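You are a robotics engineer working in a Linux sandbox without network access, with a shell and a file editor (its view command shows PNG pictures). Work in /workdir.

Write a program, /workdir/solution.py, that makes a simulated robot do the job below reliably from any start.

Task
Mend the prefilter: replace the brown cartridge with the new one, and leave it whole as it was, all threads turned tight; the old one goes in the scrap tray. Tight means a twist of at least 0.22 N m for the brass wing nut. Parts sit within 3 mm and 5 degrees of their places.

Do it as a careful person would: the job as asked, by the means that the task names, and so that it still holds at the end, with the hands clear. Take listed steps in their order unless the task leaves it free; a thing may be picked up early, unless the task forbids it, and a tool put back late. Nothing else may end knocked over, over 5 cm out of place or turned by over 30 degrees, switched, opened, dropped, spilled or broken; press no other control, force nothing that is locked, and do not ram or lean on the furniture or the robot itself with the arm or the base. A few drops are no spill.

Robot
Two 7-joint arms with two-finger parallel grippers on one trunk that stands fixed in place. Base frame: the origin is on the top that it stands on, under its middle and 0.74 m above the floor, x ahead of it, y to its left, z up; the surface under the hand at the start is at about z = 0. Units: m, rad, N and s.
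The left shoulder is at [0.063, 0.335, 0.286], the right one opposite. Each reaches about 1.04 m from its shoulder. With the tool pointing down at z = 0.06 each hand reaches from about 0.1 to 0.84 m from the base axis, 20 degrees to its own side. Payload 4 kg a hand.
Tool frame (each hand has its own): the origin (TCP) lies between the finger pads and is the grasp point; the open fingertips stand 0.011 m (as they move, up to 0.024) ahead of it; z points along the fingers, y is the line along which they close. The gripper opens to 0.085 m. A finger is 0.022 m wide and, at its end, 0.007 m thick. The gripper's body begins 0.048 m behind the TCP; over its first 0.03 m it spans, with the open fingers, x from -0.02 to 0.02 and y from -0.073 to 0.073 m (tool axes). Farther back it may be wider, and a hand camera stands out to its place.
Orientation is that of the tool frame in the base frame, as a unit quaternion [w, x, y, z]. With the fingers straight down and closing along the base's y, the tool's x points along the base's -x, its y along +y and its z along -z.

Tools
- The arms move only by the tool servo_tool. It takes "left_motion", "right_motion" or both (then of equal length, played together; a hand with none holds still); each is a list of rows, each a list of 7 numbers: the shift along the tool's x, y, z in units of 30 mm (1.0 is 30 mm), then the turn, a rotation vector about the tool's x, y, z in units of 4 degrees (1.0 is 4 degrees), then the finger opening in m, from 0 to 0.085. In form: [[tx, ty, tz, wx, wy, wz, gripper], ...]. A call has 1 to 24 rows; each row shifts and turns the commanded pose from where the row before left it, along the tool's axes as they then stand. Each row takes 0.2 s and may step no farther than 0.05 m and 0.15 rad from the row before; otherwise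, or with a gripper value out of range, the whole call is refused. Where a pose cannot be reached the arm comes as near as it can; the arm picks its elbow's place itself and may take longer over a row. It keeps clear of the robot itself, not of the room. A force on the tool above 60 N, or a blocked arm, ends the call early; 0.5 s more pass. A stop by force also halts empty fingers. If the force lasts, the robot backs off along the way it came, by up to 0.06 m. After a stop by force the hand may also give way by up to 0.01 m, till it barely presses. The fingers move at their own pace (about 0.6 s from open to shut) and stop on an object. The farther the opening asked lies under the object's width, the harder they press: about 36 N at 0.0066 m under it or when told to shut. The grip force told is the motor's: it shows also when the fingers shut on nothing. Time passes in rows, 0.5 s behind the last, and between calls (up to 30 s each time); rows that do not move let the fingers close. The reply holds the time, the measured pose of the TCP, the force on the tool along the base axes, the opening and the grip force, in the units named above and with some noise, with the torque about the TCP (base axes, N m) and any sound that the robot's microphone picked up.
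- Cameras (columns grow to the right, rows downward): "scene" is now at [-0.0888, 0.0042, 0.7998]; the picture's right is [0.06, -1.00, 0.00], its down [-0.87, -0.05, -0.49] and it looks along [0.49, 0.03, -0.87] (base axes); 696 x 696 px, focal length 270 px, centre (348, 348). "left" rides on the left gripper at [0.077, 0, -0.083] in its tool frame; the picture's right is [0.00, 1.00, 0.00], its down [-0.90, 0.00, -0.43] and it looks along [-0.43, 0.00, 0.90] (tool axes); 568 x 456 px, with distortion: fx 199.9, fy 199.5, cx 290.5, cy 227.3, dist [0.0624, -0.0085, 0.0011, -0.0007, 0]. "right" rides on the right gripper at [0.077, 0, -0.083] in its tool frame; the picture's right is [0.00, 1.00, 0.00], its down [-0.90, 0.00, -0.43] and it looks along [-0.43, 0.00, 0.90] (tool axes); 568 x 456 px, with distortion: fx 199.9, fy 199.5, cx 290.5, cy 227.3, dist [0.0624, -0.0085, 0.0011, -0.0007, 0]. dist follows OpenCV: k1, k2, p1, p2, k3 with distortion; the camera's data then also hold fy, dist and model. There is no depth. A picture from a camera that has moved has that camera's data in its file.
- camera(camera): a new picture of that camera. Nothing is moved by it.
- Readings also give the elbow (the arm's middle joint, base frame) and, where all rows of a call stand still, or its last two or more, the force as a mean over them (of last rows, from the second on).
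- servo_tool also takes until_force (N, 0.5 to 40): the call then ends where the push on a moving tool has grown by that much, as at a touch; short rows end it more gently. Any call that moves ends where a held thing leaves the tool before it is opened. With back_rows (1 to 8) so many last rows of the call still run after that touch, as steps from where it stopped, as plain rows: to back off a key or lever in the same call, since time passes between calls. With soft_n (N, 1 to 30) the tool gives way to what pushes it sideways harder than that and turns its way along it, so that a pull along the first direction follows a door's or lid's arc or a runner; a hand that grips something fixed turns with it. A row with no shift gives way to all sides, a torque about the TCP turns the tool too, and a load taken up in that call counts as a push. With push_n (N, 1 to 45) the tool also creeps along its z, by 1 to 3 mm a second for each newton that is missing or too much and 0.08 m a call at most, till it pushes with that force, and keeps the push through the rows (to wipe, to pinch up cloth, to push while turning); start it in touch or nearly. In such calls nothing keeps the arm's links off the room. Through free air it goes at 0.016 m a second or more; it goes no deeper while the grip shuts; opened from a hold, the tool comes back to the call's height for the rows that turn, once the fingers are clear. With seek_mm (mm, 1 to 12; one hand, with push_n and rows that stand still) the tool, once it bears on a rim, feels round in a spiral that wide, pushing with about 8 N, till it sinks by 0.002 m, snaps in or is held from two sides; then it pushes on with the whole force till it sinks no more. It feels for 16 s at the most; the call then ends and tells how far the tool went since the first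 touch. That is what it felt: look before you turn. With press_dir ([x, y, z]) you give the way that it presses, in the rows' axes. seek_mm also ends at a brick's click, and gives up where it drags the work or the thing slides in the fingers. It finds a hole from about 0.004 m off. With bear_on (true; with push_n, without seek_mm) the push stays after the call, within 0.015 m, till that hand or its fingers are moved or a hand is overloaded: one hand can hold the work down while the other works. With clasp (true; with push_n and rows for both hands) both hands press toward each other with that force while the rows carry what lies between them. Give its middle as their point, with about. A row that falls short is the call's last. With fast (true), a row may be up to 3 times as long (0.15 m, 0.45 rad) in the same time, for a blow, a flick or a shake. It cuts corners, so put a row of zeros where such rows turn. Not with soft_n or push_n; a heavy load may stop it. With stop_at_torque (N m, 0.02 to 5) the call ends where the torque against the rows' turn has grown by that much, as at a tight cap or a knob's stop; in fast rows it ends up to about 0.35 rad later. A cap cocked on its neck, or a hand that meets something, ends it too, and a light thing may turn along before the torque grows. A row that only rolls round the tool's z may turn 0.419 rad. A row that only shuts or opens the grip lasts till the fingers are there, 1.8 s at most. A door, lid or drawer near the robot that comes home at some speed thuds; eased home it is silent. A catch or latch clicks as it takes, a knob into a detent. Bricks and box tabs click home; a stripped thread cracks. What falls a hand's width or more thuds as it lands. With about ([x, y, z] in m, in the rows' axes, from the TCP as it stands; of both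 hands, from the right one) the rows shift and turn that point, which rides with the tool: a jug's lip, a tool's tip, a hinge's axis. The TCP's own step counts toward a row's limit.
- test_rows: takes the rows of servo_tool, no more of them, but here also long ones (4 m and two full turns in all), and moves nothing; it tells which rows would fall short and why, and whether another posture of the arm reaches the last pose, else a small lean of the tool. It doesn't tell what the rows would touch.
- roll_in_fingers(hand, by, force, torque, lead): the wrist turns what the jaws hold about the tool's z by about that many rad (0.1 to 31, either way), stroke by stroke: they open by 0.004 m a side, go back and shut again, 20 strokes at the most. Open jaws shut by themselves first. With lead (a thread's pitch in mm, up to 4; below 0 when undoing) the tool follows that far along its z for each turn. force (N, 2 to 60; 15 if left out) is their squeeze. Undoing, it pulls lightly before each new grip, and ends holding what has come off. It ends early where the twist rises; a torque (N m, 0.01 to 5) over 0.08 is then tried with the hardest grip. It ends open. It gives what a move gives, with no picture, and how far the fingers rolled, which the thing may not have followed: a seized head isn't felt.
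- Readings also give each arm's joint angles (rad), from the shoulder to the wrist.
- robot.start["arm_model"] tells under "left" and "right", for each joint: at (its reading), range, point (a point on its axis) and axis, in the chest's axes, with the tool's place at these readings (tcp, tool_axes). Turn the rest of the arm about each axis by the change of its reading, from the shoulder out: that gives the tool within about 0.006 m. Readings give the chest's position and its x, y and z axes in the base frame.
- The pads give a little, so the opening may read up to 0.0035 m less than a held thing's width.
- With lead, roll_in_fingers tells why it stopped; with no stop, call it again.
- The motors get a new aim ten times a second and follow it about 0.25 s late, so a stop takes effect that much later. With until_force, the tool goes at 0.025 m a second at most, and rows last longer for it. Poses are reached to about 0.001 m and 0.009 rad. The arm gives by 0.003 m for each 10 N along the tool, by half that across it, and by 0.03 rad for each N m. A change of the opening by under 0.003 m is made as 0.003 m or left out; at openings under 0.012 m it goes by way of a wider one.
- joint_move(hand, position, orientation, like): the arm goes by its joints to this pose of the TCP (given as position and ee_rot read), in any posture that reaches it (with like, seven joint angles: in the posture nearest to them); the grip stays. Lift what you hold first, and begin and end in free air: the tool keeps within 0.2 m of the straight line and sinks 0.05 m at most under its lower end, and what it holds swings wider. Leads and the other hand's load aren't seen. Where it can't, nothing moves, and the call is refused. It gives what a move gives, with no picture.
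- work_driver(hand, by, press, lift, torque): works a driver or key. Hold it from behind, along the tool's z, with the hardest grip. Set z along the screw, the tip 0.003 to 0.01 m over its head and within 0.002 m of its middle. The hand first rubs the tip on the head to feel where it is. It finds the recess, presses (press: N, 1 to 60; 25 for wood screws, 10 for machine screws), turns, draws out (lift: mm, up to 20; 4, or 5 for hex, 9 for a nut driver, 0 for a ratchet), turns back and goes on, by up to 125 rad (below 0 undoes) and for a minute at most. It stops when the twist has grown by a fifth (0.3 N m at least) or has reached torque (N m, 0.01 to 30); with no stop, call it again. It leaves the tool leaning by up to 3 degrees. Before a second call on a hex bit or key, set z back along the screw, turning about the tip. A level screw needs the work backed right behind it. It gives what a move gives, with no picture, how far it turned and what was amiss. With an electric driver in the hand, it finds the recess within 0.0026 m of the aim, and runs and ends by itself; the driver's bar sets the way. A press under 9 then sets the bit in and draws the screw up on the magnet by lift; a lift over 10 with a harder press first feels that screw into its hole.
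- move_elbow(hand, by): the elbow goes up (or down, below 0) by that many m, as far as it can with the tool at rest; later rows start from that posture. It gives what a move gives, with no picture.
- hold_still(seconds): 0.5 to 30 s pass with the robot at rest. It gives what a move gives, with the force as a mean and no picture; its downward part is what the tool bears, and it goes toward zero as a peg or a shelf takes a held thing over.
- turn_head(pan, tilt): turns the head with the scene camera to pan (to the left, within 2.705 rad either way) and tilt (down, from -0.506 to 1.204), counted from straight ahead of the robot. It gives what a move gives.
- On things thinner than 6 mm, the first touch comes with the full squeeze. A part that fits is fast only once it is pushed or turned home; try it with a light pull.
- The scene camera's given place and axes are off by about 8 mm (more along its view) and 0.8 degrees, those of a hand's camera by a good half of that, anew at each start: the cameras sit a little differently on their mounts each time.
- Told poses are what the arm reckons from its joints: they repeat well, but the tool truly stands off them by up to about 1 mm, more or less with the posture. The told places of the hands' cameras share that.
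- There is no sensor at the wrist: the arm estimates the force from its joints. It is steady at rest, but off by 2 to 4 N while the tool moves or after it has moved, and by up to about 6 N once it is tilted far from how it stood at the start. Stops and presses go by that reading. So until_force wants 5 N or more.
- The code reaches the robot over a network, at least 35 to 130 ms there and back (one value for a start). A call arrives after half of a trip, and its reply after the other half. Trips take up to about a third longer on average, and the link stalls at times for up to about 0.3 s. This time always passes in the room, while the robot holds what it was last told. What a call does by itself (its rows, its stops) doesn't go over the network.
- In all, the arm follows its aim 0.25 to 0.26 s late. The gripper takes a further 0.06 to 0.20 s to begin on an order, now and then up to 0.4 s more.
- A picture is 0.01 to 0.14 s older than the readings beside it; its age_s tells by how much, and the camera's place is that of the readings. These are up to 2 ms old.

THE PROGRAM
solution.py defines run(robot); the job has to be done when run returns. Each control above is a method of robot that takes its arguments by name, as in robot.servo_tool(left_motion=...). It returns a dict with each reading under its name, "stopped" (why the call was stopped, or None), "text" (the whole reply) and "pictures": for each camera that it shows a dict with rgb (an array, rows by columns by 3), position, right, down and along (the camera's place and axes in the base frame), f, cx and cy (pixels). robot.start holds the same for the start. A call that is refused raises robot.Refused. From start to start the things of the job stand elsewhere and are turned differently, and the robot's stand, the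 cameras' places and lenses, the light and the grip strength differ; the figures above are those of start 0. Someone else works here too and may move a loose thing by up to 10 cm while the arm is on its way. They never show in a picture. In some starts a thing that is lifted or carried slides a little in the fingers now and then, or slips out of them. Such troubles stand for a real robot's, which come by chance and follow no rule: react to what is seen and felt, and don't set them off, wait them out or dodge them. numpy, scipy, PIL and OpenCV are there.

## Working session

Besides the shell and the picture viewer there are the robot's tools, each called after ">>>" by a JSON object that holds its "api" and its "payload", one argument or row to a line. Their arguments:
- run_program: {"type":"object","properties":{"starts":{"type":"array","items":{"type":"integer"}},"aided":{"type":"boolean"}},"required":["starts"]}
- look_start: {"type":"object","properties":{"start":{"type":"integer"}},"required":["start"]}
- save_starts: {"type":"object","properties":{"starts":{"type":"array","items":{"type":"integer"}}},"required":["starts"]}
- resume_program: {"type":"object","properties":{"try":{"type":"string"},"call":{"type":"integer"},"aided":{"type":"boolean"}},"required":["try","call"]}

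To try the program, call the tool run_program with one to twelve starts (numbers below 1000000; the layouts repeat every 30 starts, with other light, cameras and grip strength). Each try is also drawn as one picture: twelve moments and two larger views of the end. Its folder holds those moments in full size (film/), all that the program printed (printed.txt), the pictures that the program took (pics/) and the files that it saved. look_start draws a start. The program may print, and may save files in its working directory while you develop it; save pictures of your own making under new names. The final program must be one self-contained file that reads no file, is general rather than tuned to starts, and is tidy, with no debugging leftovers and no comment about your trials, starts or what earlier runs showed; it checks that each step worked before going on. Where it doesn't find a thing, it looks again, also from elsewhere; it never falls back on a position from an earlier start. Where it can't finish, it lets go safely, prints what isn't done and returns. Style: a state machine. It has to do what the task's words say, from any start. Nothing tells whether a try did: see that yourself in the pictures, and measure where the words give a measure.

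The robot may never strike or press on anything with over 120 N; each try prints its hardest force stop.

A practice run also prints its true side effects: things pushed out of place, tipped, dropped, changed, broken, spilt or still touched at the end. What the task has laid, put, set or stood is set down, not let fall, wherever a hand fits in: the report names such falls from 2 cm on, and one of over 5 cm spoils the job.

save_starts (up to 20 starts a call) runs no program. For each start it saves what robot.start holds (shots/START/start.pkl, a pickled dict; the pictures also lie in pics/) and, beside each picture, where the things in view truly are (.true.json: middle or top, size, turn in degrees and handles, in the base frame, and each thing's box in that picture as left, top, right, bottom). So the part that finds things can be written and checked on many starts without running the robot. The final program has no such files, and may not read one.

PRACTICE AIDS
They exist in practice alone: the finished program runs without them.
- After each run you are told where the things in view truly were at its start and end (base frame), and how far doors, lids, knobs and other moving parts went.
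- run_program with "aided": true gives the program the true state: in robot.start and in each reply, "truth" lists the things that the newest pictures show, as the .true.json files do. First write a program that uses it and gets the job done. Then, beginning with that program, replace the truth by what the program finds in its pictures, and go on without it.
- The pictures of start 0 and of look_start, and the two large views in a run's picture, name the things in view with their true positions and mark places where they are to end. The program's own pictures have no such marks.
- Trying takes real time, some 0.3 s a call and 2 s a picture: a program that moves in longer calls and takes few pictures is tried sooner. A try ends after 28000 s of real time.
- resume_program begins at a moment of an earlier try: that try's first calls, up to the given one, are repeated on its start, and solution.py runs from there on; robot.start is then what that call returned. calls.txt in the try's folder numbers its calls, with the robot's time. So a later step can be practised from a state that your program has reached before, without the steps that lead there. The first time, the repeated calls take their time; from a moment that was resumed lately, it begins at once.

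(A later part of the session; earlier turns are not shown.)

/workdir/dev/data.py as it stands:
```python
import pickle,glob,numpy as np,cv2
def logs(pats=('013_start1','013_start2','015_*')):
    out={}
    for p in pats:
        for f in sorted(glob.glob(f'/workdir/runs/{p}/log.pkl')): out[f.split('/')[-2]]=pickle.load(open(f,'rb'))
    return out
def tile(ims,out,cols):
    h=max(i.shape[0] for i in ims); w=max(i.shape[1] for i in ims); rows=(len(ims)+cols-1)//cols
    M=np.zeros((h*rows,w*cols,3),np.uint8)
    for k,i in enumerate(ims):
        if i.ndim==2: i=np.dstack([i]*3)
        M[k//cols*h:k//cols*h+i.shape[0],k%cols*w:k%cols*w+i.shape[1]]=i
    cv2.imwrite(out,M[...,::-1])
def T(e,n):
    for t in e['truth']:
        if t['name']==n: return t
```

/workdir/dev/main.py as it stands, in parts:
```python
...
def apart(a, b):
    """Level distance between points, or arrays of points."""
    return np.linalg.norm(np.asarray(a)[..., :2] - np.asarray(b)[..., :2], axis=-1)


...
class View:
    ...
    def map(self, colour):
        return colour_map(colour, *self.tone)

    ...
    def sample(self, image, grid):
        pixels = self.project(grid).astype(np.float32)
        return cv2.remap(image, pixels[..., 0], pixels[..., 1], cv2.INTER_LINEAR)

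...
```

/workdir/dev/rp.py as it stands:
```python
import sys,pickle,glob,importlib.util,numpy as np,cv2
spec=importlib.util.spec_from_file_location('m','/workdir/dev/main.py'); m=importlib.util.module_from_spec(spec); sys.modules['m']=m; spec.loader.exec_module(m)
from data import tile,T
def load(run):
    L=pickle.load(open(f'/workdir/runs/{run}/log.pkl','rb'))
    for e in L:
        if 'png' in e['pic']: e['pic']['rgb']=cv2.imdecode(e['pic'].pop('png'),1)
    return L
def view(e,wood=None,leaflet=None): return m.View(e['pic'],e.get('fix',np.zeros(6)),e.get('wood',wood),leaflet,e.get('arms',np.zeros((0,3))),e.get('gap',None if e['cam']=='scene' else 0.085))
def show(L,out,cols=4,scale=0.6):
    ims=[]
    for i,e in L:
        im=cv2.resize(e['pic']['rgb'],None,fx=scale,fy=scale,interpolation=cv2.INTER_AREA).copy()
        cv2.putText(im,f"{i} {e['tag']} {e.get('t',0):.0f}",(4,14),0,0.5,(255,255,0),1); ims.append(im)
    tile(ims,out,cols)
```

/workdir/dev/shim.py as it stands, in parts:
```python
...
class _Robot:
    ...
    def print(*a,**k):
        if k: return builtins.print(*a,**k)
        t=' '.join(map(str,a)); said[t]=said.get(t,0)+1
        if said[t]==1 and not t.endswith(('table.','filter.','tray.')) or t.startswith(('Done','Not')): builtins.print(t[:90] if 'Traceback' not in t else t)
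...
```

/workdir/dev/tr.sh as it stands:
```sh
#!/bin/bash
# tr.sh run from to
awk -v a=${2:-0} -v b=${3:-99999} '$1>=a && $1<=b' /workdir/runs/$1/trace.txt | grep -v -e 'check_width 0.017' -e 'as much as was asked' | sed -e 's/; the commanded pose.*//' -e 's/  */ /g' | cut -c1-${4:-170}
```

```bash
cd /workdir; dev/tr.sh 026_start9 230 1100 175 | grep -v -e 'search' -e cpu -e tray_spot | head -100
```

```text
 242.4 check_width 0.0348 z 0.1959 Tz -0.04
 245.7 park dome
 261.8 release at [ 0.3603 -0.5761 0.151 ]
 264.0 set_down [ 0.3599 -0.5756] yaw 300 tilt 0 seen [ 0.3599 -0.5774] yaw 300 tilt 0 | true [0.36, -0.576, 0.074] yaw -150.0 tilt 0
 264.0 take_off brown cartridge
 264.0 choose_hold left [ 0.26 -0.201 0.164] z [-0. 0. -1.] w 0.052 o 0.082 result 0.0 merit 0.040
 285.3 check_width 0.0516 z 0.1649 Tz 0.02
 288.2 NOTE stopped in row 5 (left hand): the held thing left the tool
 288.2 TROUBLE Slipped('the part slipped out of the fingers') [ 0.3 -0.47 0.45] [ 0.26 -0.201 0.296]
 288.2 take_stock brown cartridge
 299.1 take_off brown cartridge
 299.1 choose_hold left [ 0.26 -0.201 0.164] z [-0. 0. -1.] w 0.052 o 0.082 result 0.0 merit 0.040
 315.9 check_width 0.0504 z 0.1647 Tz 0.31
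 319.1 scrap brown cartridge
 334.1 release at [0.2396 0.0899 0.1158]
 336.2 set_down [0.24 0.09] yaw 30 tilt 0 seen [0.238 0.087] yaw 30 tilt 0 | true [0.239, 0.089, 0.059] yaw -66.0 tilt 0
 336.2 pick brown cartridge
 336.2 choose_hold left [0.238 0.087 0.115] z [-0. 0. -1.] w 0.052 o 0.082 result 0.0 merit 0.040
 353.2 check_width 0.0504 z 0.1151 Tz -0.05
 355.1 scrap brown cartridge
 371.1 release at [0.2398 0.0902 0.1151]
 373.4 set_down [0.24 0.09] yaw 30 tilt 0 seen [0.2385 0.0875] yaw 30 tilt 0 | true [0.24, 0.09, 0.059] yaw -66.0 tilt 0
 373.4 pick new cartridge
 373.4 choose_hold right [ 0.27 -0.456 0.111] z [-0. 0. -1.] w 0.052 o 0.082 result 0.0 merit 0.040
 389.4 centre_over [ 0.274 -0.456] yaw 0 tilt 0 | true [0.272, -0.455, 0.055] yaw -156.0 tilt 0
 394.7 check_width 0.0524 z 0.1109 Tz -0.11
 396.6 mount new cartridge
 415.1 release at [ 0.2601 -0.2003 0.1641]
 415.1 pick dome
 415.1 choose_hold right [ 0.36 -0.577 0.151] z [-0. 0. -1.] w 0.035 o 0.065 result 0.0 merit 0.040
 430.0 centre_over [ 0.3609 -0.5764] yaw 300 tilt 0 | true [0.36, -0.576, 0.074] yaw -150.0 tilt 0
 435.1 check_width 0.036 z 0.1509 Tz -0.07
 437.3 mount dome
 461.8 NOTE the right tool went since the first touch: [-0.0014, -0.0008, -0.0002] | stopped in row 2 (right hand): it sank and bears again, or is held from two sides
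 470.0 NOTE the right tool went since the first touch: [-0.0006, 0.0009, -0.0002] | stopped in row 2 (right hand): it sank and bears again, or is held from two sides
 488.9 NOTE the right tool went since the first touch: [0.0, -0.0017, -0.0011]
 491.5 TROUBLE Trouble('the dome did not come down on its seat') [ 0.259 -0.201 0.209] [0.28 0.27 0.45]
 491.5 back_off dome
 495.8 park dome
 510.6 TROUBLE Trouble('the dome did not come to rest') [ 0.36 -0.576 0.165] [0.28 0.27 0.45]
 510.6 back_off dome
 514.6 park dome
 527.5 TROUBLE Trouble('the dome did not come to rest') [ 0.334 -0.426 0.165] [0.28 0.27 0.45]
 527.5 back_off dome
 531.6 park dome
 544.2 TROUBLE Trouble('the dome did not come to rest') [ 0.234 -0.55 0.165] [0.28 0.27 0.45]
 544.2 back_off dome
 548.4 park dome
 550.9 NOTE heard: thud | stopped (right hand): the held thing left the tool
 550.9 TROUBLE Slipped('the part slipped out of the fingers') [ 0.404 -0.602 0.388] [0.28 0.27 0.45]
 550.9 take_stock dome
 556.4 scan dome
 565.7 candidates [[0.3, -0.644], [0.052, 0.004], [-0.264, -0.02], [-0.14, -0.008], [0.016, -0.056]] | true [0.327, -0.658, 0.039] yaw 125.0 tilt 90
 565.7 find dome
 583.7 examine at [ 0.3 -0.644] -> [ 0.325 -0.662] yaw 214 tilt 90 | true [0.327, -0.658, 0.039] yaw 125.0 tilt 90
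 583.7 pick dome
 583.7 choose_hold right [ 0.325 -0.662 0.048] z [-0. -0. -1.] w 0.075 o 0.085 result 1.6 merit 0.040
 609.2 check_width 0.0756 z 0.0480 Tz -0.02
 611.3 park dome
 612.4 NOTE stopped in row 1 (right hand): the held thing left the tool
 612.4 TROUBLE Slipped('the part slipped out of the fingers') [ 0.324 -0.662 0.075] [0.28 0.27 0.45]
 612.4 take_stock dome
 621.2 scan dome
 631.4 candidates [[0.336, -0.676], [0.052, 0.004], [-0.264, -0.02], [-0.144, -0.008], [0.016, -0.064]] | true [0.338, -0.671, 0.039] yaw 122.0 tilt 90
 631.4 find dome
 649.3 examine at [ 0.336 -0.676] -> [ 0.335 -0.673] yaw 212 tilt 90 | true [0.338, -0.671, 0.039] yaw 122.0 tilt 90
 649.3 pick dome
 649.3 choose_hold right [ 0.335 -0.673 0.048] z [-0. -0. -1.] w 0.075 o 0.085 result 1.6 merit 0.040
 673.7 check_width 0.0756 z 0.0480 Tz -0.03
 675.7 park dome
 680.3 release at [ 0.3352 -0.6731 0.0477]
 682.6 set_down [ 0.335 -0.673] yaw 542 tilt 90 seen None | true [0.338, -0.671, 0.039] yaw 122.0 tilt 90
 682.6 find dome
 699.8 examine at [ 0.335 -0.673] -> [ 0.336 -0.677] yaw 182 tilt 90 | true [0.339, -0.677, 0.037] yaw 92.0 tilt 90
 699.8 pick dome
 699.8 choose_hold right [ 0.26 -0.68 0.048] z [ 0.56 0.02 -0.83] w 0.035 o 0.065 result 0.0 merit 0.038
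 729.2 check_width 0.036 z 0.0481 Tz -0.08
 731.1 park dome
 740.0 release at [ 0.3418 -0.6686 0.1513]
 742.2 set_down [ 0.336 -0.677] yaw 242 tilt 0 seen None | true [0.339, -0.677, 0.037] yaw 92.0 tilt 90
 742.2 find dome
 750.8 examine at [ 0.336 -0.677] -> [ 0.336 -0.677] yaw 0 tilt 0 | true [0.337, -0.678, 0.074] yaw -163.0 tilt 0
 750.8 pick dome
 750.8 choose_hold right [ 0.336 -0.677 0.151] z [ 0. 0. -1.] w 0.035 o 0.065 result 0.0 merit 0.040
 761.8 centre_over [ 0.3358 -0.6785] yaw 0 tilt 0 | true [0.337, -0.678, 0.074] yaw -163.0 tilt 0
 766.7 check_width 0.0343 z 0.1517 Tz -0.16
 768.8 mount dome
 771.5 NOTE stopped in row 4 (right hand): the held thing left the tool
 771.5 TROUBLE Slipped('the part slipped out of the fingers') [ 0.335 -0.678 0.282] [0.28 0.27 0.45]
 771.5 take_stock dome
 780.7 scan dome
 795.4 candidates [[0.408, -0.528], [0.052, 0.0], [0.436, -0.64], [-0.224, -0.016], [-0.292, -0.02]] | true [0.428, -0.643, 0.039] yaw 112.0 tilt 90
 795.4 find dome
 815.6 examine at [ 0.408 -0.528] -> [ 0.429 -0.642] yaw 22 tilt 90 | true [0.428, -0.643, 0.039] yaw 112.0 tilt 90
 815.6 pick dome
 815.6 choose_hold right [ 0.429 -0.642 0.048] z [-0. -0. -1.] w 0.075 o 0.085 result 1.6 merit 0.040
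 840.0 check_width 0.0768 z 0.0475 Tz -0.17
 841.9 park dome
 848.0 release at [ 0.4295 -0.6423 0.0473]
 850.1 set_down [ 0.429 -0.642] yaw 112 tilt 90 seen None | true [0.428, -0.643, 0.039] yaw 112.0 tilt 90
```

View /workdir/runs/026_start9/film.png

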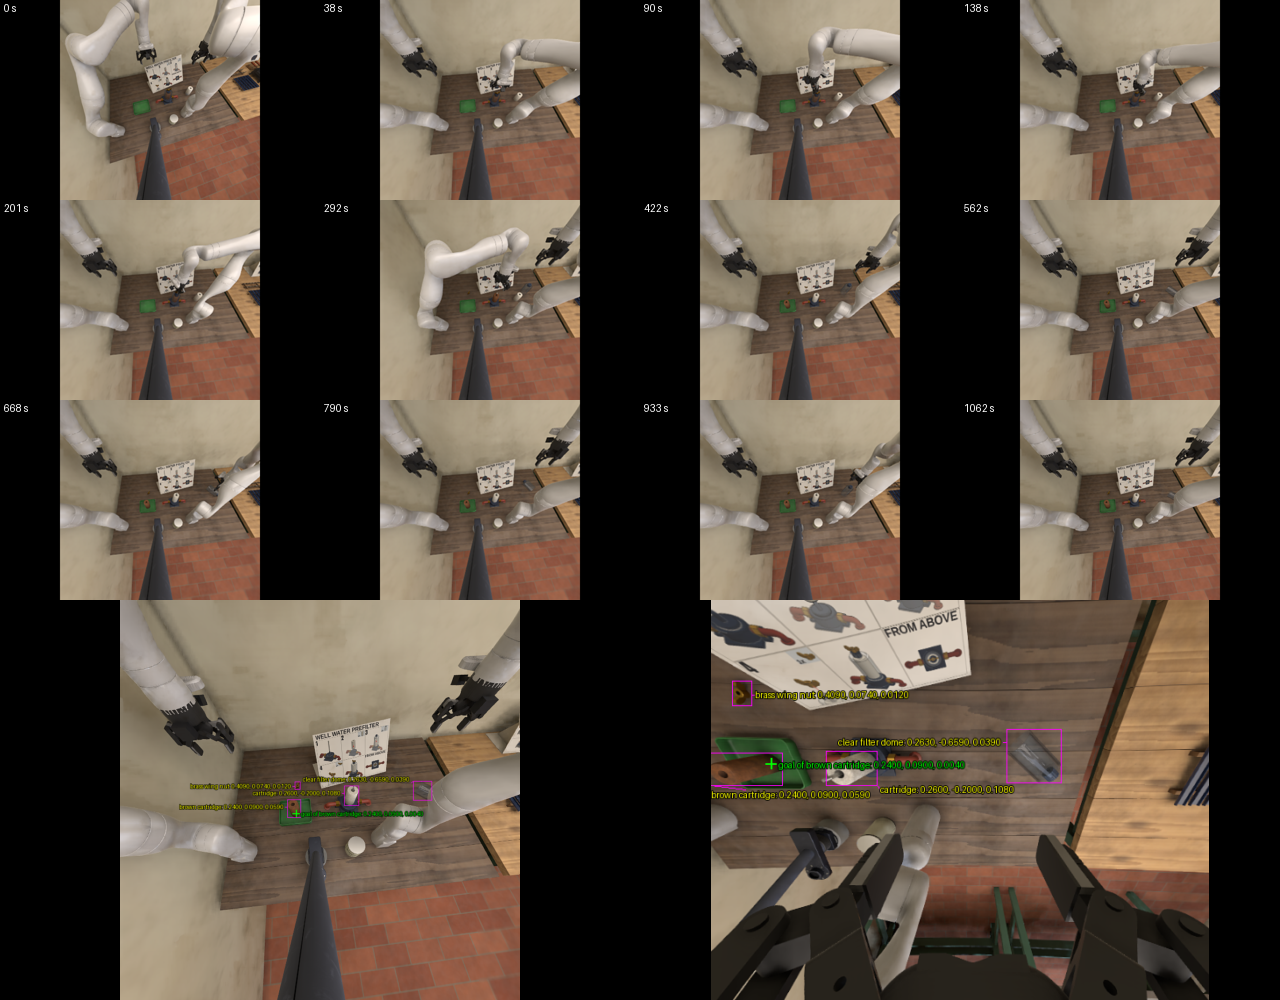

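```bash
cd /workdir; dev/tr.sh 026_start9 850 1100 165 | grep -v -e 'search' -e cpu -e tray_spot | head -50; echo; dev/tr.sh 026_start13 200 1300 165 | grep -v -e 'search' -e cpu -e tray_spot -e candid -e ' find ' -e ' scan ' -e take_stock | head -80
```

```text
 850.1 set_down [ 0.429 -0.642] yaw 112 tilt 90 seen None | true [0.428, -0.643, 0.039] yaw 112.0 tilt 90
 850.1 find dome
 866.5 examine at [ 0.429 -0.642] -> [ 0.424 -0.642] yaw 112 tilt 90 | true [0.427, -0.644, 0.039] yaw -158.0 tilt 90
 866.5 pick dome
 866.5 choose_hold right [ 0.396 -0.572 0.048] z [ 0.21 -0.52 -0.83] w 0.035 o 0.065 result 0.0 merit 0.040
 891.0 check_width 0.0355 z 0.0484 Tz -0.16
 892.9 park dome
 913.5 release at [ 0.3261 -0.5809 0.1525]
 915.6 set_down [ 0.3349 -0.5756] yaw 30 tilt 0 seen None | true [0.427, -0.644, 0.039] yaw -158.0 tilt 90
 915.6 find dome
 923.9 examine at [ 0.335 -0.576] -> [ 0.3369 -0.5776] yaw 0 tilt 0 | true [0.335, -0.577, 0.074] yaw -156.0 tilt 0
 923.9 pick dome
 923.9 choose_hold right [ 0.337 -0.578 0.151] z [ 0. -0. -1.] w 0.035 o 0.065 result 0.0 merit 0.040
 934.3 centre_over [ 0.3344 -0.5764] yaw 0 tilt 0 | true [0.335, -0.577, 0.074] yaw -156.0 tilt 0
 938.8 check_width 0.0355 z 0.1512 Tz -0.18
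 940.9 mount dome
 944.1 NOTE heard: thud | stopped in row 7 (right hand): the held thing left the tool
 944.1 TROUBLE Slipped('the part slipped out of the fingers') [ 0.333 -0.576 0.375] [0.28 0.27 0.45]
 944.1 take_stock dome
 949.8 scan dome
 962.6 candidates [[0.052, 0.004], [0.26, -0.652], [0.068, -0.176], [-0.208, -0.012], [0.016, -0.06]] | true [0.263, -0.659, 0.039] yaw 139.0 tilt 90
 962.6 find dome
 968.4 examine at [0.052 0.004] -> [0.046 0.002] yaw 0 tilt 0 | true [0.263, -0.659, 0.039] yaw 139.0 tilt 90
 968.4 pick dome
 968.4 choose_hold right [0.046 0.002 0.151] z [-0. 0. -1.] w 0.035 o 0.065 result 0.0 merit 0.009
 984.6 TROUBLE Trouble('the dome is not where it was') [0.046 0.002 0.195] [0.28 0.27 0.45]
 984.6 back_off dome
 988.9 find dome
 999.2 examine at [0.046 0.002] -> [0.046 0.002] yaw 0 tilt 0 | true [0.263, -0.659, 0.039] yaw 139.0 tilt 90
 999.2 pick dome
 999.2 choose_hold right [0.046 0.002 0.151] z [-0.52 0. -0.85] w 0.035 o 0.065 result 0.0 merit 0.025
1018.2 TROUBLE Trouble('the fingers closed to 0.000 m, not on the dome') [0.045 0.002 0.15 ] [0.28 0.27 0.45]
1018.2 back_off dome
1023.2 find dome
1033.7 examine at [0.046 0.002] -> [0.046 0.002] yaw 0 tilt 0 | true [0.263, -0.659, 0.039] yaw 139.0 tilt 90
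1033.7 pick dome
1033.7 choose_hold right [0.046 0.002 0.151] z [-0. 0. -1.] w 0.035 o 0.065 result 0.0 merit -0.007
1051.3 TROUBLE Trouble('the dome is not where it was') [0.046 0.002 0.195] [0.28 0.27 0.45]
1051.3 withdraw dome
1062.5 end 353 MB 21 setbacks

 209.7 NOTE heard: thud | stopped in row 3 (right hand): the held thing left the tool
 209.7 TROUBLE Slipped('the part slipped out of the fingers') [ 0.31 -0.149 0.322] [0.28 0.27 0.45]
 228.1 posture differs [ 0.126 0.026 -0.503 1.798 0.012 1.319 0.415] [0.62 0.01 0. 1.81 0. 1.32 0.42]
 245.6 examine at [0.412 0.048] -> [0.409 0.0445] yaw 357 tilt 90 | true [0.407, 0.044, 0.009] yaw -92.0 tilt 90
 245.6 pick wing nut
 245.6 choose_hold right [0.413 0.044 0.023] z [-0. 0. -1.] w 0.052 o 0.082 result 1.6 merit 0.039
 272.2 TROUBLE Trouble('the fingers closed to 0.034 m, not on the wing nut') [0.415 0.048 0.033] [0.28 0.27 0.45]
 272.2 back_off wing nut
 298.5 examine at [0.409 0.044] -> [0.409 0.0405] yaw 354 tilt 90 | true [0.408, 0.039, 0.009] yaw -94.0 tilt 90
 298.5 pick wing nut
 298.5 choose_hold right [0.413 0.04 0.023] z [ 0. -0. -1.] w 0.052 o 0.082 result 1.6 merit 0.036
 333.3 NOTE stops so far: 1, the hardest at 60 N | stopped in row 1 (right hand): the force on the tool passed its limit at 60 N (the readings are from after the sto
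 333.3 TROUBLE Trouble('the right arm was stopped: stopped in row 1 (right hand): the force on the tool passed its limit at 60 N (the readings are from after the sto
 333.3 back_off wing nut
 334.9 NOTE stops so far: 1, the hardest at 60 N
 336.3 NOTE stops so far: 1, the hardest at 60 N
 339.0 NOTE stops so far: 1, the hardest at 60 N
 339.8 NOTE stops so far: 1, the hardest at 60 N
 340.6 NOTE stops so far: 1, the hardest at 60 N
 341.9 NOTE stops so far: 1, the hardest at 60 N
 343.1 NOTE stops so far: 1, the hardest at 60 N
 346.1 NOTE stops so far: 1, the hardest at 60 N
 347.8 NOTE stops so far: 1, the hardest at 60 N
 357.2 NOTE stops so far: 1, the hardest at 60 N
 358.6 NOTE stops so far: 1, the hardest at 60 N
 358.6 examine at [0.409 0.04 ] -> [0.41 0.0355] yaw 351 tilt 90 | true [0.408, 0.034, 0.009] yaw -98.0 tilt 90
 358.6 pick wing nut
 358.6 choose_hold right [0.414 0.035 0.023] z [ 0. -0. -1.] w 0.052 o 0.082 result 1.6 merit 0.019
 362.1 NOTE stops so far: 1, the hardest at 60 N
 364.5 NOTE stops so far: 1, the hardest at 60 N
 367.4 NOTE stops so far: 1, the hardest at 60 N
 376.9 NOTE stops so far: 1, the hardest at 60 N
 378.7 NOTE stops so far: 1, the hardest at 60 N
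 379.7 NOTE stops so far: 1, the hardest at 60 N
 382.1 NOTE stops so far: 1, the hardest at 60 N
 384.5 NOTE stops so far: 1, the hardest at 60 N
 384.5 TROUBLE Trouble('the fingers closed to 0.034 m, not on the wing nut') [0.416 0.039 0.032] [0.28 0.27 0.45]
 384.5 back_off wing nut
 386.2 NOTE stops so far: 1, the hardest at 60 N
 387.4 NOTE stops so far: 1, the hardest at 60 N
 390.0 NOTE stops so far: 1, the hardest at 60 N
 390.8 NOTE stops so far: 1, the hardest at 60 N
 391.6 NOTE stops so far: 1, the hardest at 60 N
 393.1 NOTE stops so far: 1, the hardest at 60 N
 394.3 NOTE stops so far: 1, the hardest at 60 N
 397.2 NOTE stops so far: 1, the hardest at 60 N
 398.8 NOTE stops so far: 1, the hardest at 60 N
 408.3 NOTE stops so far: 1, the hardest at 60 N
 409.6 NOTE stops so far: 1, the hardest at 60 N
 409.6 examine at [0.41 0.035] -> [0.4105 0.032 ] yaw 348 tilt 90 | true [0.409, 0.031, 0.009] yaw -100.0 tilt 90
 409.6 pick wing nut
 409.6 choose_hold right [0.414 0.031 0.023] z [-0. 0. -1.] w 0.052 o 0.082 result 1.6 merit 0.018
 413.3 NOTE stops so far: 1, the hardest at 60 N
 415.5 NOTE stops so far: 1, the hardest at 60 N
 423.4 NOTE stops so far: 1, the hardest at 60 N
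 432.9 NOTE stops so far: 1, the hardest at 60 N
 434.6 NOTE stops so far: 1, the hardest at 60 N
 435.6 NOTE stops so far: 1, the hardest at 60 N
 438.1 NOTE stops so far: 1, the hardest at 60 N
 440.0 NOTE stops so far: 1, the hardest at 60 N
 440.0 TROUBLE Trouble('the fingers closed to 0.034 m, not on the wing nut') [0.417 0.036 0.034] [0.28 0.27 0.45]
 440.0 back_off wing nut
 441.6 NOTE stops so far: 1, the hardest at 60 N
 442.9 NOTE stops so far: 1, the hardest at 60 N
 445.5 NOTE stops so far: 1, the hardest at 60 N
 446.3 NOTE stops so far: 1, the hardest at 60 N
 447.1 NOTE stops so far: 1, the hardest at 60 N
 448.2 NOTE stops so far: 1, the hardest at 60 N
 449.6 NOTE stops so far: 1, the hardest at 60 N
 452.5 NOTE stops so far: 1, the hardest at 60 N
 454.4 NOTE stops so far: 1, the hardest at 60 N
 463.9 NOTE stops so far: 1, the hardest at 60 N
 465.3 NOTE stops so far: 1, the hardest at 60 N
 465.3 examine at [0.41 0.032] -> [0.411 0.029] yaw 348 tilt 90 | true [0.41, 0.029, 0.009] yaw -102.0 tilt 90
 465.3 pick wing nut
 465.3 choose_hold right [0.407 0.03 0.026] z [-0. -0. -1.] w 0.018 o 0.032 result 1.6 merit 0.023
 469.2 NOTE stops so far: 1, the hardest at 60 N
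 471.5 NOTE stops so far: 1, the hardest at 60 N
 474.9 NOTE stops so far: 1, the hardest at 60 N
 484.4 NOTE stops so far: 1, the hardest at 60 N
```

```bash
cd /workdir; sed -i "s/-e 'as much as was asked'/-e 'as much as was asked' -e 'NOTE stops so far: [0-9]*, the hardest at [0-9]* N\$'/" dev/tr.sh; dev/tr.sh 026_start13 465 1300 165 | grep -v -e 'search' -e cpu -e tray_spot -e candid -e ' find ' -e ' scan ' -e take_stock -e back_off -e ' pick ' -e release | sed 's/stops so far: 1, the hardest at 60 N//' | head -60; cd dev; python - <<'E'
from rp import *
L=load('026_start13')
S=[(i,e) for i,e in enumerate(L) if 240<e['t']<275]
for i,e in S: print(i,e['t'],e['caller'],np.round(e['pic']['position'],3))
show(S[-2:],'m1.png',2,1.0)
E
```

```text
 465.3 examine at [0.41 0.032] -> [0.411 0.029] yaw 348 tilt 90 | true [0.41, 0.029, 0.009] yaw -102.0 tilt 90
 465.3 choose_hold right [0.407 0.03 0.026] z [-0. -0. -1.] w 0.018 o 0.032 result 1.6 merit 0.023
 491.2 check_width 0.0189 z 0.0271 Tz 0.08
 493.3 park wing nut
 519.2 set_down [ 0.4356 -0.4494] yaw 300 tilt 90 seen None | true [0.41, 0.029, 0.009] yaw -102.0 tilt 90
 539.5 examine at [ 0.436 -0.449] -> [ 0.4351 -0.4489] yaw 300 tilt 90 | true [0.434, -0.449, 0.009] yaw -149.0 tilt 90
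 539.5 choose_hold right [ 0.44 -0.457 0.024] z [-0.28 0.49 -0.83] w 0.052 o 0.082 result 0.0 merit 0.039
 566.8 check_width 0.0516 z 0.0233 Tz 0.24
 569.0 park wing nut
 589.4 NOTE  | stopped in row 24 (right hand): the held thing left the tool
 589.4 TROUBLE Slipped('the part slipped out of the fingers') [ 0.43 -0.463 0.1 ] [0.28 0.27 0.45]
 636.1 examine at [ 0.408 -0.488] -> [ 0.4005 -0.4905] yaw 213 tilt 90 | true [0.4, -0.491, 0.009] yaw 123.0 tilt 90
 636.1 choose_hold right [ 0.393 -0.495 0.024] z [ 0.47 0.31 -0.83] w 0.052 o 0.082 result 0.0 merit 0.038
 665.4 check_width 0.0516 z 0.0235 Tz 0.04
 667.6 park wing nut
 688.6 NOTE right hand out of reach, approached as far as the arm can: row 1 (row 1: joint 6, 7 at its end (1 is at the shoulder); short by 0.01 m and 0.0 rad) | sto
 688.6 TROUBLE Trouble('the right hand was held up on its way down') [ 0.43 -0.462 0.1 ] [0.28 0.27 0.45]
 692.9 park wing nut
 706.7 NOTE heard: thud |  | stopped in row 23 (right hand): the held thing left the tool
 706.7 TROUBLE Slipped('the part slipped out of the fingers') [ 0.468 -0.437 0.111] [0.28 0.27 0.45]
 765.6 examine at [ 0.468 -0.448] -> [ 0.4612 -0.448 ] yaw 28 tilt 0 | true [0.461, -0.448, 0.012] yaw 117.0 tilt 0
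 765.6 take_off dome
 765.6 choose_hold right [ 0.311 -0.149 0.196] z [-0. -0. -1.] w 0.035 o 0.065 result 0.0 merit 0.040
 782.8 check_width 0.0359 z 0.1959 Tz 0.2
 786.1 park dome
 803.7 set_down [ 0.3356 -0.3994] yaw 300 tilt 0 seen [ 0.3361 -0.3997] yaw 300 tilt 0 | true [0.335, -0.399, 0.074] yaw -150.0 tilt 0
 803.7 take_off brown cartridge
 803.7 choose_hold left [ 0.311 -0.149 0.164] z [-0. 0. -1.] w 0.052 o 0.082 result 0.0 merit 0.040
 822.9 check_width 0.0524 z 0.1645 Tz 0.03
 826.2 scrap brown cartridge
 843.6 set_down [0.295 0.145] yaw 30 tilt 0 seen [0.2995 0.147 ] yaw 30 tilt 0 | true [0.295, 0.146, 0.059] yaw -55.0 tilt 0
 843.6 choose_hold left [ 0.174 -0.156 0.111] z [-0. 0. -1.] w 0.052 o 0.082 result 0.0 merit 0.040
 862.7 check_width 0.0529 z 0.1114 Tz -0.02
 864.7 park new cartridge
 884.6 set_down [ 0.1856 -0.0244] yaw 30 tilt 0 seen [ 0.1896 -0.0224] yaw 30 tilt 0 | true [0.185, -0.024, 0.055] yaw -1.0 tilt 0
 884.6 choose_hold right [ 0.19 -0.022 0.111] z [-0. -0. -1.] w 0.052 o 0.082 result 0.0 merit 0.040
 906.5 centre_over [ 0.1856 -0.0229] yaw 30 tilt 0 | true [0.185, -0.024, 0.055] yaw -1.0 tilt 0
 912.0 check_width 0.0529 z 0.1117 Tz 0.05
 914.1 mount new cartridge
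 931.5 choose_hold right [ 0.336 -0.4 0.151] z [-0. -0. -1.] w 0.035 o 0.065 result 0.0 merit 0.040
 944.7 centre_over [ 0.3358 -0.3992] yaw 300 tilt 0 | true [0.335, -0.399, 0.074] yaw -150.0 tilt 0
 949.9 check_width 0.0348 z 0.1502 Tz 0.07
 952.2 mount dome
 954.8 NOTE  | stopped in row 4 (right hand): the held thing left the tool
 954.8 TROUBLE Slipped('the part slipped out of the fingers') [ 0.336 -0.399 0.267] [0.28 0.27 0.45]
 978.0 examine at [ 0.34 -0.396] -> [ 0.334 -0.4 ] yaw 0 tilt 0 | true [0.336, -0.4, 0.074] yaw -145.0 tilt 0
 978.0 choose_hold right [ 0.334 -0.4 0.151] z [-0. 0. -1.] w 0.035 o 0.065 result 0.0 merit 0.040
 989.6 centre_over [ 0.3365 -0.4002] yaw 0 tilt 0 | true [0.336, -0.4, 0.074] yaw -145.0 tilt 0
 995.0 check_width 0.0356 z 0.1507 Tz 0.04
 997.3 mount dome
1016.0 choose_hold right [ 0.461 -0.448 0.026] z [-0. 0. -1.] w 0.0176 o 0.048 result 0.0 merit 0.040
1034.4 centre_over [ 0.461 -0.4475] yaw 28 tilt 0 | true [0.461, -0.448, 0.012] yaw 117.0 tilt 0
1041.4 mount wing nut
1059.5 NOTE the right tool went since the first touch: [-0.0026, -0.0005, -0.0072] |  | stopped in row 2 (right hand): it sank an
1062.7 tighten wing nut
1195.5 NOTE  | stopped in row 6 (right hand): the torque grew by the amount asked
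1219.1 examine at [0.3 0.147] -> [0.3055 0.143 ] yaw 0 tilt 0 | true [0.295, 0.146, 0.059] yaw -55.0 tilt 0
1219.1 withdraw 
1222.4 end 326 MB 10 setbacks
23 245.6 ['g', 'examine', 'examine_nut', 'peer'] [0.408 0.046 0.165]
24 265.9 ['run', 'g', 'pick', 'confirm'] [0.491 0.041 0.152]
```

View /workdir/dev/m1.png

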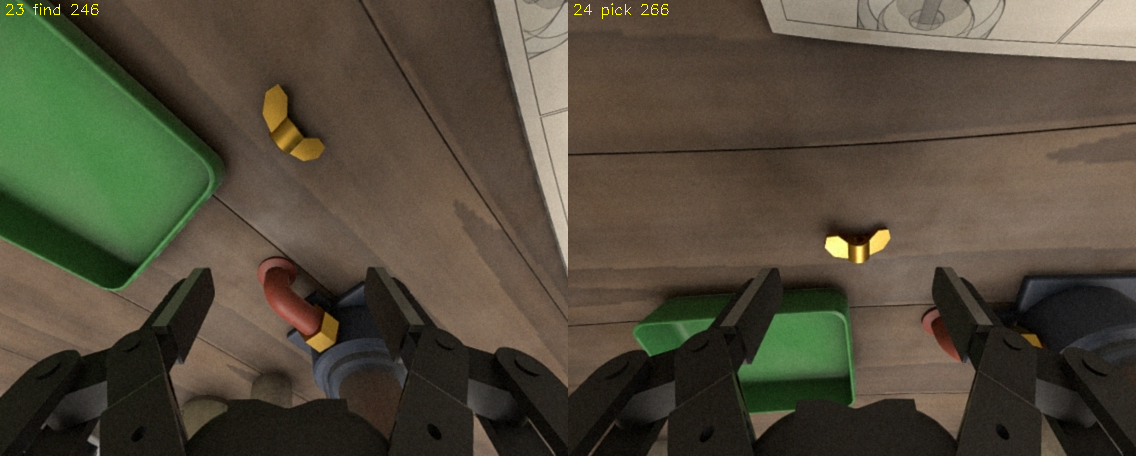

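```bash
cd /workdir; dev/tr.sh 026_start25 285 900 165 | grep -v -e 'search' -e cpu -e candid  -e take_stock -e back_off -e release -e check_w| head -48; echo;  dev/tr.sh 026_start27 440 700 165 | grep -v  -e 'search [^c]' -e cpu -e candid  -e take_stock -e back_off -e release -e check_w| head -30; grep -h "search confirm" runs/026*/trace.txt | awk '{printf "%s %s; ", $4,$6}'
```

```text
 360.1 park wing nut
 366.1 TROUBLE Refused('it found no way there; nothing moved') [ 0.2 -0.068 0.32 ] [0.28 0.27 0.45]
 367.1 park wing nut
 373.0 TROUBLE Refused('it found no way there; nothing moved') [0.22 0.007 0.32 ] [0.28 0.27 0.45]
 374.0 park wing nut
 380.0 TROUBLE Refused('it found no way there; nothing moved') [ 0.2 -0.068 0.32 ] [0.28 0.27 0.45]
 380.9 park wing nut
 387.0 TROUBLE Refused('it found no way there; nothing moved') [0.22 0.007 0.32 ] [0.28 0.27 0.45]
 387.9 park wing nut
 409.5 set_down [ 0.5697 -0.2182] yaw 0 tilt 0 seen [ 0.5699 -0.2176] yaw 0 tilt 0 | true [0.57, -0.218, 0.012] yaw 90.0 tilt 0
 409.5 take_off dome
 409.5 choose_hold right [0.22 0.007 0.196] z [-0. 0. -1.] w 0.035 o 0.065 result 0.0 merit 0.040
 429.2 park dome
 447.7 set_down [ 0.3447 -0.3182] yaw 300 tilt 0 seen [ 0.3444 -0.3187] yaw 300 tilt 0 | true [0.344, -0.318, 0.074] yaw -104.0 tilt 0
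 447.7 take_off brown cartridge
 447.7 tray_spot left none
 447.7 choose_hold right [0.22 0.007 0.164] z [-0. 0. -1.] w 0.052 o 0.082 result 0.0 merit 0.040
 468.1 tray_spot right 0.031 [-0.0177 0.1823] yaw 225 tilt 0 tray [0. 0.2] yaw 45 tilt 0
 468.1 scrap brown cartridge
 468.1 tray_spot right 0.031 [-0.0177 0.1823] yaw 225 tilt 0 tray [0. 0.2] yaw 45 tilt 0
 493.0 set_down [-0.0177 0.1823] yaw 225 tilt 0 seen [-0.0177 0.1818] yaw 225 tilt 0 | true [-0.017, 0.183, 0.059] yaw 179.0 tilt 0
 493.0 pick new cartridge
 493.0 choose_hold right [ 0.422 -0.204 0.111] z [ 0. -0. -1.] w 0.052 o 0.082 result 0.0 merit 0.040
 511.2 centre_over [ 0.421 -0.2015] yaw 0 tilt 0 | true [0.421, -0.202, 0.055] yaw -162.0 tilt 0
 518.3 mount new cartridge
 536.7 pick dome
 536.7 choose_hold right [ 0.344 -0.319 0.151] z [-0. -0. -1.] w 0.035 o 0.065 result 0.0 merit 0.040
 553.7 centre_over [ 0.3444 -0.3175] yaw 300 tilt 0 | true [0.344, -0.318, 0.074] yaw -104.0 tilt 0
 561.5 mount dome
 582.9 NOTE the right tool went since the first touch: [-0.0014, 0.0008, -0.0179] | stopped in row 2 (right hand): it sank and bears again, or is held from two sides
 586.4 pick wing nut
 586.4 choose_hold right [ 0.57 -0.218 0.026] z [-0. -0. -1.] w 0.0176 o 0.048 result 0.0 merit 0.039
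 604.8 centre_over [ 0.5703 -0.2174] yaw 0 tilt 0 | true [0.57, -0.218, 0.012] yaw 90.0 tilt 0
 611.8 mount wing nut
 626.4 tighten wing nut
 765.9 NOTE stopped in row 4 (right hand): the torque grew by the amount asked
 777.5 find brown cartridge
 798.6 examine at [-0.018 0.182] -> [-0.0177 0.1818] yaw 0 tilt 0 | true [-0.017, 0.183, 0.059] yaw 179.0 tilt 0
 798.6 withdraw 
 806.3 end 283 MB 7 setbacks

 446.0 centre_over [ 0.3588 -0.449 ] yaw 300 tilt 0 | true [0.359, -0.449, 0.074] yaw -149.0 tilt 0
 453.6 mount dome
 472.8 pick wing nut
 472.8 choose_hold right [0.059 0.152 0.026] z [-0. 0. -1.] w 0.0176 o 0.048 result 0.0 merit 0.039
 491.3 TROUBLE Trouble('the wing nut is not where it was') [0.059 0.152 0.071] [0.279 0.27 0.451]
 497.0 find wing nut
 558.8 examine at [0.059 0.152] -> [0.0573 0.053 ] yaw 74 tilt 0 | true [0.059, 0.053, 0.012] yaw 164.0 tilt 0
 558.8 pick wing nut
 558.8 choose_hold right [0.057 0.053 0.026] z [ 0. -0. -1.] w 0.0176 o 0.048 result 0.0 merit -0.018
 570.1 NOTE right hand out of reach, approached as far as the arm can: row 22 (row 22: the arm would meet the robot's body; short by 0.009 m and 0.0 rad)
 570.9 NOTE right hand out of reach, approached as far as the arm can: row 1 (row 1: the arm would meet the robot's body; short by 0.009 m and 0.0 rad)
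 570.9 TROUBLE Trouble('the right hand was held up on its way down') [0.057 0.053 0.127] [0.28 0.27 0.45]
 576.1 find wing nut
 602.0 examine at [0.057 0.053] -> [0.0566 0.0535] yaw 74 tilt 0 | true [0.059, 0.053, 0.012] yaw 164.0 tilt 0
 602.0 pick wing nut
 602.0 choose_hold right [0.057 0.053 0.026] z [-0. -0. -1.] w 0.0176 o 0.048 result 0.0 merit -0.019
 620.0 centre_over [0.0566 0.0531] yaw 74 tilt 0 | true [0.059, 0.053, 0.012] yaw 164.0 tilt 0
 623.6 NOTE right hand out of reach, approached as far as the arm can: row 7 (row 7: the arm would meet the robot's body; short by 0.005 m and 0.0 rad)
 627.8 mount wing nut
 647.1 NOTE the right tool went since the first touch: [-0.0006, 0.0011, -0.0011] | stopped in row 2 (right hand): it sank and bears again, or is held from two sides
 650.1 tighten wing nut
z0.012 0.95@0.407,0.044; z0.012 0.98@0.407,0.038; z0.012 0.98@0.408,0.035; z0.012 0.93@0.408,0.034; z0.012 0.94@0.411,0.031; z0.012 0.86@0.437,-0.449; z0.012 0.86@0.398,-0.488; z0.110 0.90@0.180,-0.156; z0.026 0.00@-0.154,-0.185; z0.026 0.00@-0.158,-0.190; z0.110 0.95@0.248,-0.352; z0.110 0.92@0.240,0.085; z0.040 0.33@0.319,-0.666; z0.040 0.31@0.329,-0.677; z0.040 0.23@0.330,-0.677; z0.040 0.52@0.427,-0.644; z0.040 0.33@0.422,-0.636; z0.147 0.59@0.052,0.002; 
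```

```bash
cd /workdir; dev/tr.sh 026_start25 0 366 185 | grep -v  -e cpu -e take_stock -e back_off -e release -e check_w| head -48; cd dev; python - <<'E'
from rp import *
L=load('026_start25')
S=[(i,e) for i,e in enumerate(L) if e['t']<100]
for i,e in S: print(i,e['cam'],e['t'],e['caller'][-2:])
ims=[]
for i,e in S[:3]+S[-2:]+[(0,L[20])]:
    v=view(e); im=e['pic']['rgb'].copy(); im[v.clear<0.5]=im[v.clear<0.5]//2+np.array([60,0,60],np.uint8); ims.append(cv2.resize(im,None,fx=0.75,fy=0.75))
tile(ims,'m1.png',3)
E
```

```text
 0.0 survey new cartridge
 18.4 search survey z0.020 n3 0.94@0.000,0.200
 18.4 search survey z0.030 n3 0.37@0.216,0.008 0.00@0.240,-0.036 0.00@0.180,0.044
 76.2 calibrate True [0.21969713 0.00675489] [ 0.2 1.7 -1.5 10.4 4.1 0.7] | true [0.219, 0.007, 0.204] yaw -45.0 tilt 0
 76.2 search survey z0.030 n13 0.31@0.220,0.005
 76.2 search locate_leaflet z0.000 n13 0.53@0.391,0.068
 76.2 search fits z0.110 n13 0.32@0.416,-0.200 0.25@0.452,-0.564 0.24@0.532,-0.588
 76.2 search fits z0.026 n13 0.27@-0.056,-0.196 0.23@0.336,-0.648 0.23@0.440,-0.232
 76.2 candidates [[-0.056, -0.196], [0.416, -0.2], [0.336, -0.648], [-0.152, -0.184], [0.224, -0.624]] | true [0.421, -0.202, 0.055] yaw -162.0 tilt 0
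 76.2 find new cartridge
 108.2 search fits z0.110 n2 0.21@-0.084,-0.196 0.20@0.008,-0.116 0.19@0.020,-0.192
 108.2 search fits z0.026 n2 0.37@-0.136,-0.194 0.33@0.058,-0.136 0.25@-0.088,-0.208
 121.0 search fits z0.110 n2 0.28@-0.002,-0.166 0.22@-0.154,-0.178 0.16@-0.140,-0.226
 121.0 search fits z0.026 n2 0.41@-0.150,-0.192 0.21@-0.170,-0.146 0.18@-0.104,-0.212
 124.0 search examine z0.026 n1 0.50@-0.148,-0.189
 124.0 examine at [-0.056 -0.196] -> [-0.148 -0.189] yaw 142 tilt 90 | true [0.421, -0.202, 0.055] yaw -162.0 tilt 0
 124.0 pick new cartridge
 124.0 choose_hold right [-0.18 -0.164 0.031] z [ 0.44 -0.35 -0.83] w 0.052 o 0.082 result 0.0 merit -0.015
 140.3 search confirm z0.026 n1 0.00@-0.154,-0.185
 140.3 TROUBLE Trouble('the new cartridge is not where it was') [-0.179 -0.164 0.075] [0.28 0.27 0.45]
 145.7 find new cartridge
 150.7 search fits z0.110 n2 0.22@-0.154,-0.177 0.21@-0.136,-0.311 0.19@-0.172,-0.275
 150.7 search fits z0.026 n2 0.36@-0.150,-0.189 0.18@-0.170,-0.143 0.17@-0.146,-0.327
 159.5 search examine z0.026 n1 0.52@-0.152,-0.190
 159.5 examine at [-0.148 -0.189] -> [-0.152 -0.19 ] yaw 136 tilt 90 | true [0.421, -0.202, 0.055] yaw -162.0 tilt 0
 159.5 pick new cartridge
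 159.5 choose_hold right [-0.181 -0.162 0.031] z [ 0.41 -0.39 -0.83] w 0.052 o 0.082 result 0.0 merit -0.037
 178.8 search confirm z0.026 n1 0.00@-0.158,-0.190
 178.8 TROUBLE Trouble('the new cartridge is not where it was') [-0.18 -0.163 0.076] [0.28 0.27 0.45]
 184.3 find new cartridge
 204.8 TROUBLE Refused('it found no way there; nothing moved') [ 0.3 -0.47 0.45] [0.33 0.18 0.437]
 206.6 scan new cartridge
 224.0 search fits z0.110 n4 0.27@0.536,-0.592 0.26@0.452,-0.564 0.25@0.412,-0.200
 224.0 search fits z0.026 n4 0.35@0.448,-0.216 0.27@-0.152,-0.180 0.25@0.336,-0.656
 224.0 candidates [[0.448, -0.216], [-0.152, -0.18], [0.336, -0.656], [0.536, -0.592], [0.436, -0.56]] | true [0.421, -0.202, 0.055] yaw -162.0 tilt 0
 224.0 find new cartridge
 229.3 search fits z0.110 n2 0.88@0.422,-0.204 0.04@0.442,-0.354 0.02@0.468,-0.224
 229.3 search fits z0.026 n2 0.37@0.410,-0.204 0.13@0.366,-0.228 0.10@0.366,-0.178
 229.3 examine at [ 0.448 -0.216] -> [ 0.422 -0.204] yaw 0 tilt 0 | true [0.421, -0.202, 0.055] yaw -162.0 tilt 0
 229.3 unscrew wing nut
 236.4 search straddle_nut z0.210 n1 0.98@0.221,0.006
 360.1 park wing nut
0 scene 18.4 ['survey', 'overview']
1 left 18.4 ['survey', 'overview']
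2 right 18.4 ['survey', 'overview']
3 right 25.1 ['g', 'calibrate']
4 right 28.5 ['g', 'calibrate']
5 right 32.7 ['g', 'calibrate']
6 right 36.0 ['g', 'calibrate']
7 right 45.9 ['g', 'calibrate']
8 right 52.6 ['g', 'calibrate']
9 right 55.9 ['g', 'calibrate']
10 right 67.4 ['g', 'calibrate']
11 right 72.9 ['g', 'calibrate']
12 right 76.2 ['g', 'calibrate']
13 right 94.8 ['examine', 'peer']
```

View /workdir/dev/m1.png

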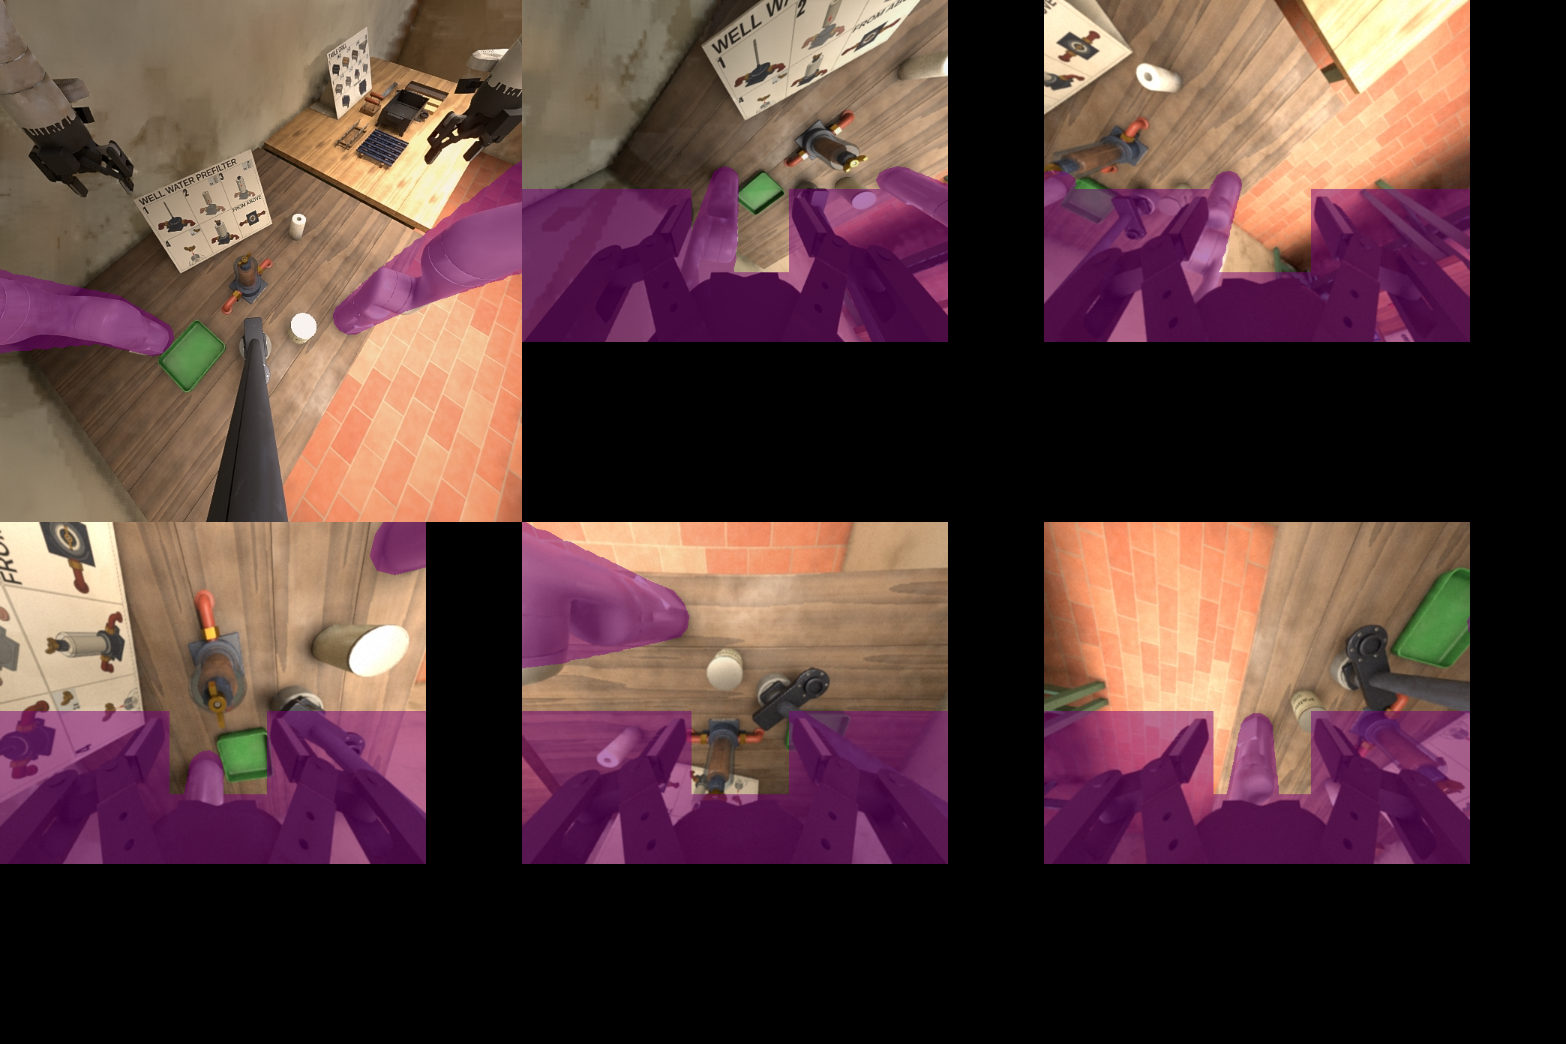

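```bash
cd /workdir; grep -h -A1 "search examine " runs/026*/trace.txt | grep -v '^--' | paste - - | sed 's/  */ /g' | awk '{print $4,$6,$(NF-6),$(NF-5),$NF}' | sort | uniq | tr '\n' ';'; echo; cd dev; python - <<'E'
from rp import *
V=[]
for r in ('026_start25','026_start27','026_start9'):
    L=pickle.load(open(f'/workdir/runs/{r}/log.pkl','rb'))
    for e in L:
        if e['cam']=='right' and e['fix'].any() and m.apart(e['pic']['position'],(0,0))<0.4 and e['pic']['position'][2]>0.3:
            e['pic']['rgb']=cv2.imdecode(e['pic'].pop('png'),1); V.append(view(e))
print(len(V))
def vote(g):
    s=sum(v.sample(v.clear,g) for v in V); w=sum(v.sample(v.clear*np.maximum(v.map('wood'),v.map('light')>0.3).astype(np.float32),g) for v in V)
    return (255*np.clip(w/np.maximum(s,1)*3,0,1)).astype(np.uint8)
x=np.arange(-0.2,0.2,0.001); z=np.arange(0.4,0,-0.001)
X,Z=np.meshgrid(x,z); ims=[vote(np.dstack([X,0*X,Z]))]
for h in (0.02,0.16): ims.append(vote(np.dstack([X,Z-0.2,0*X+h])))
for im in ims: im[::50,::5]=128; im[::5,::50]=128
tile(ims,'m1.png',3)
E
```

```text
z0.026 0.50@-0.148,-0.189 [0.421, -0.202, 0;z0.026 0.52@-0.152,-0.190 [0.421, -0.202, 0;z0.040 0.69@0.429,-0.642 [0.428, -0.643, 90;z0.040 0.70@0.424,-0.642 [0.427, -0.644, 90;z0.040 0.73@0.325,-0.662 [0.327, -0.658, 90;z0.040 0.74@0.335,-0.673 [0.338, -0.671, 90;z0.040 0.76@0.336,-0.677 [0.339, -0.677, 90;
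43
```

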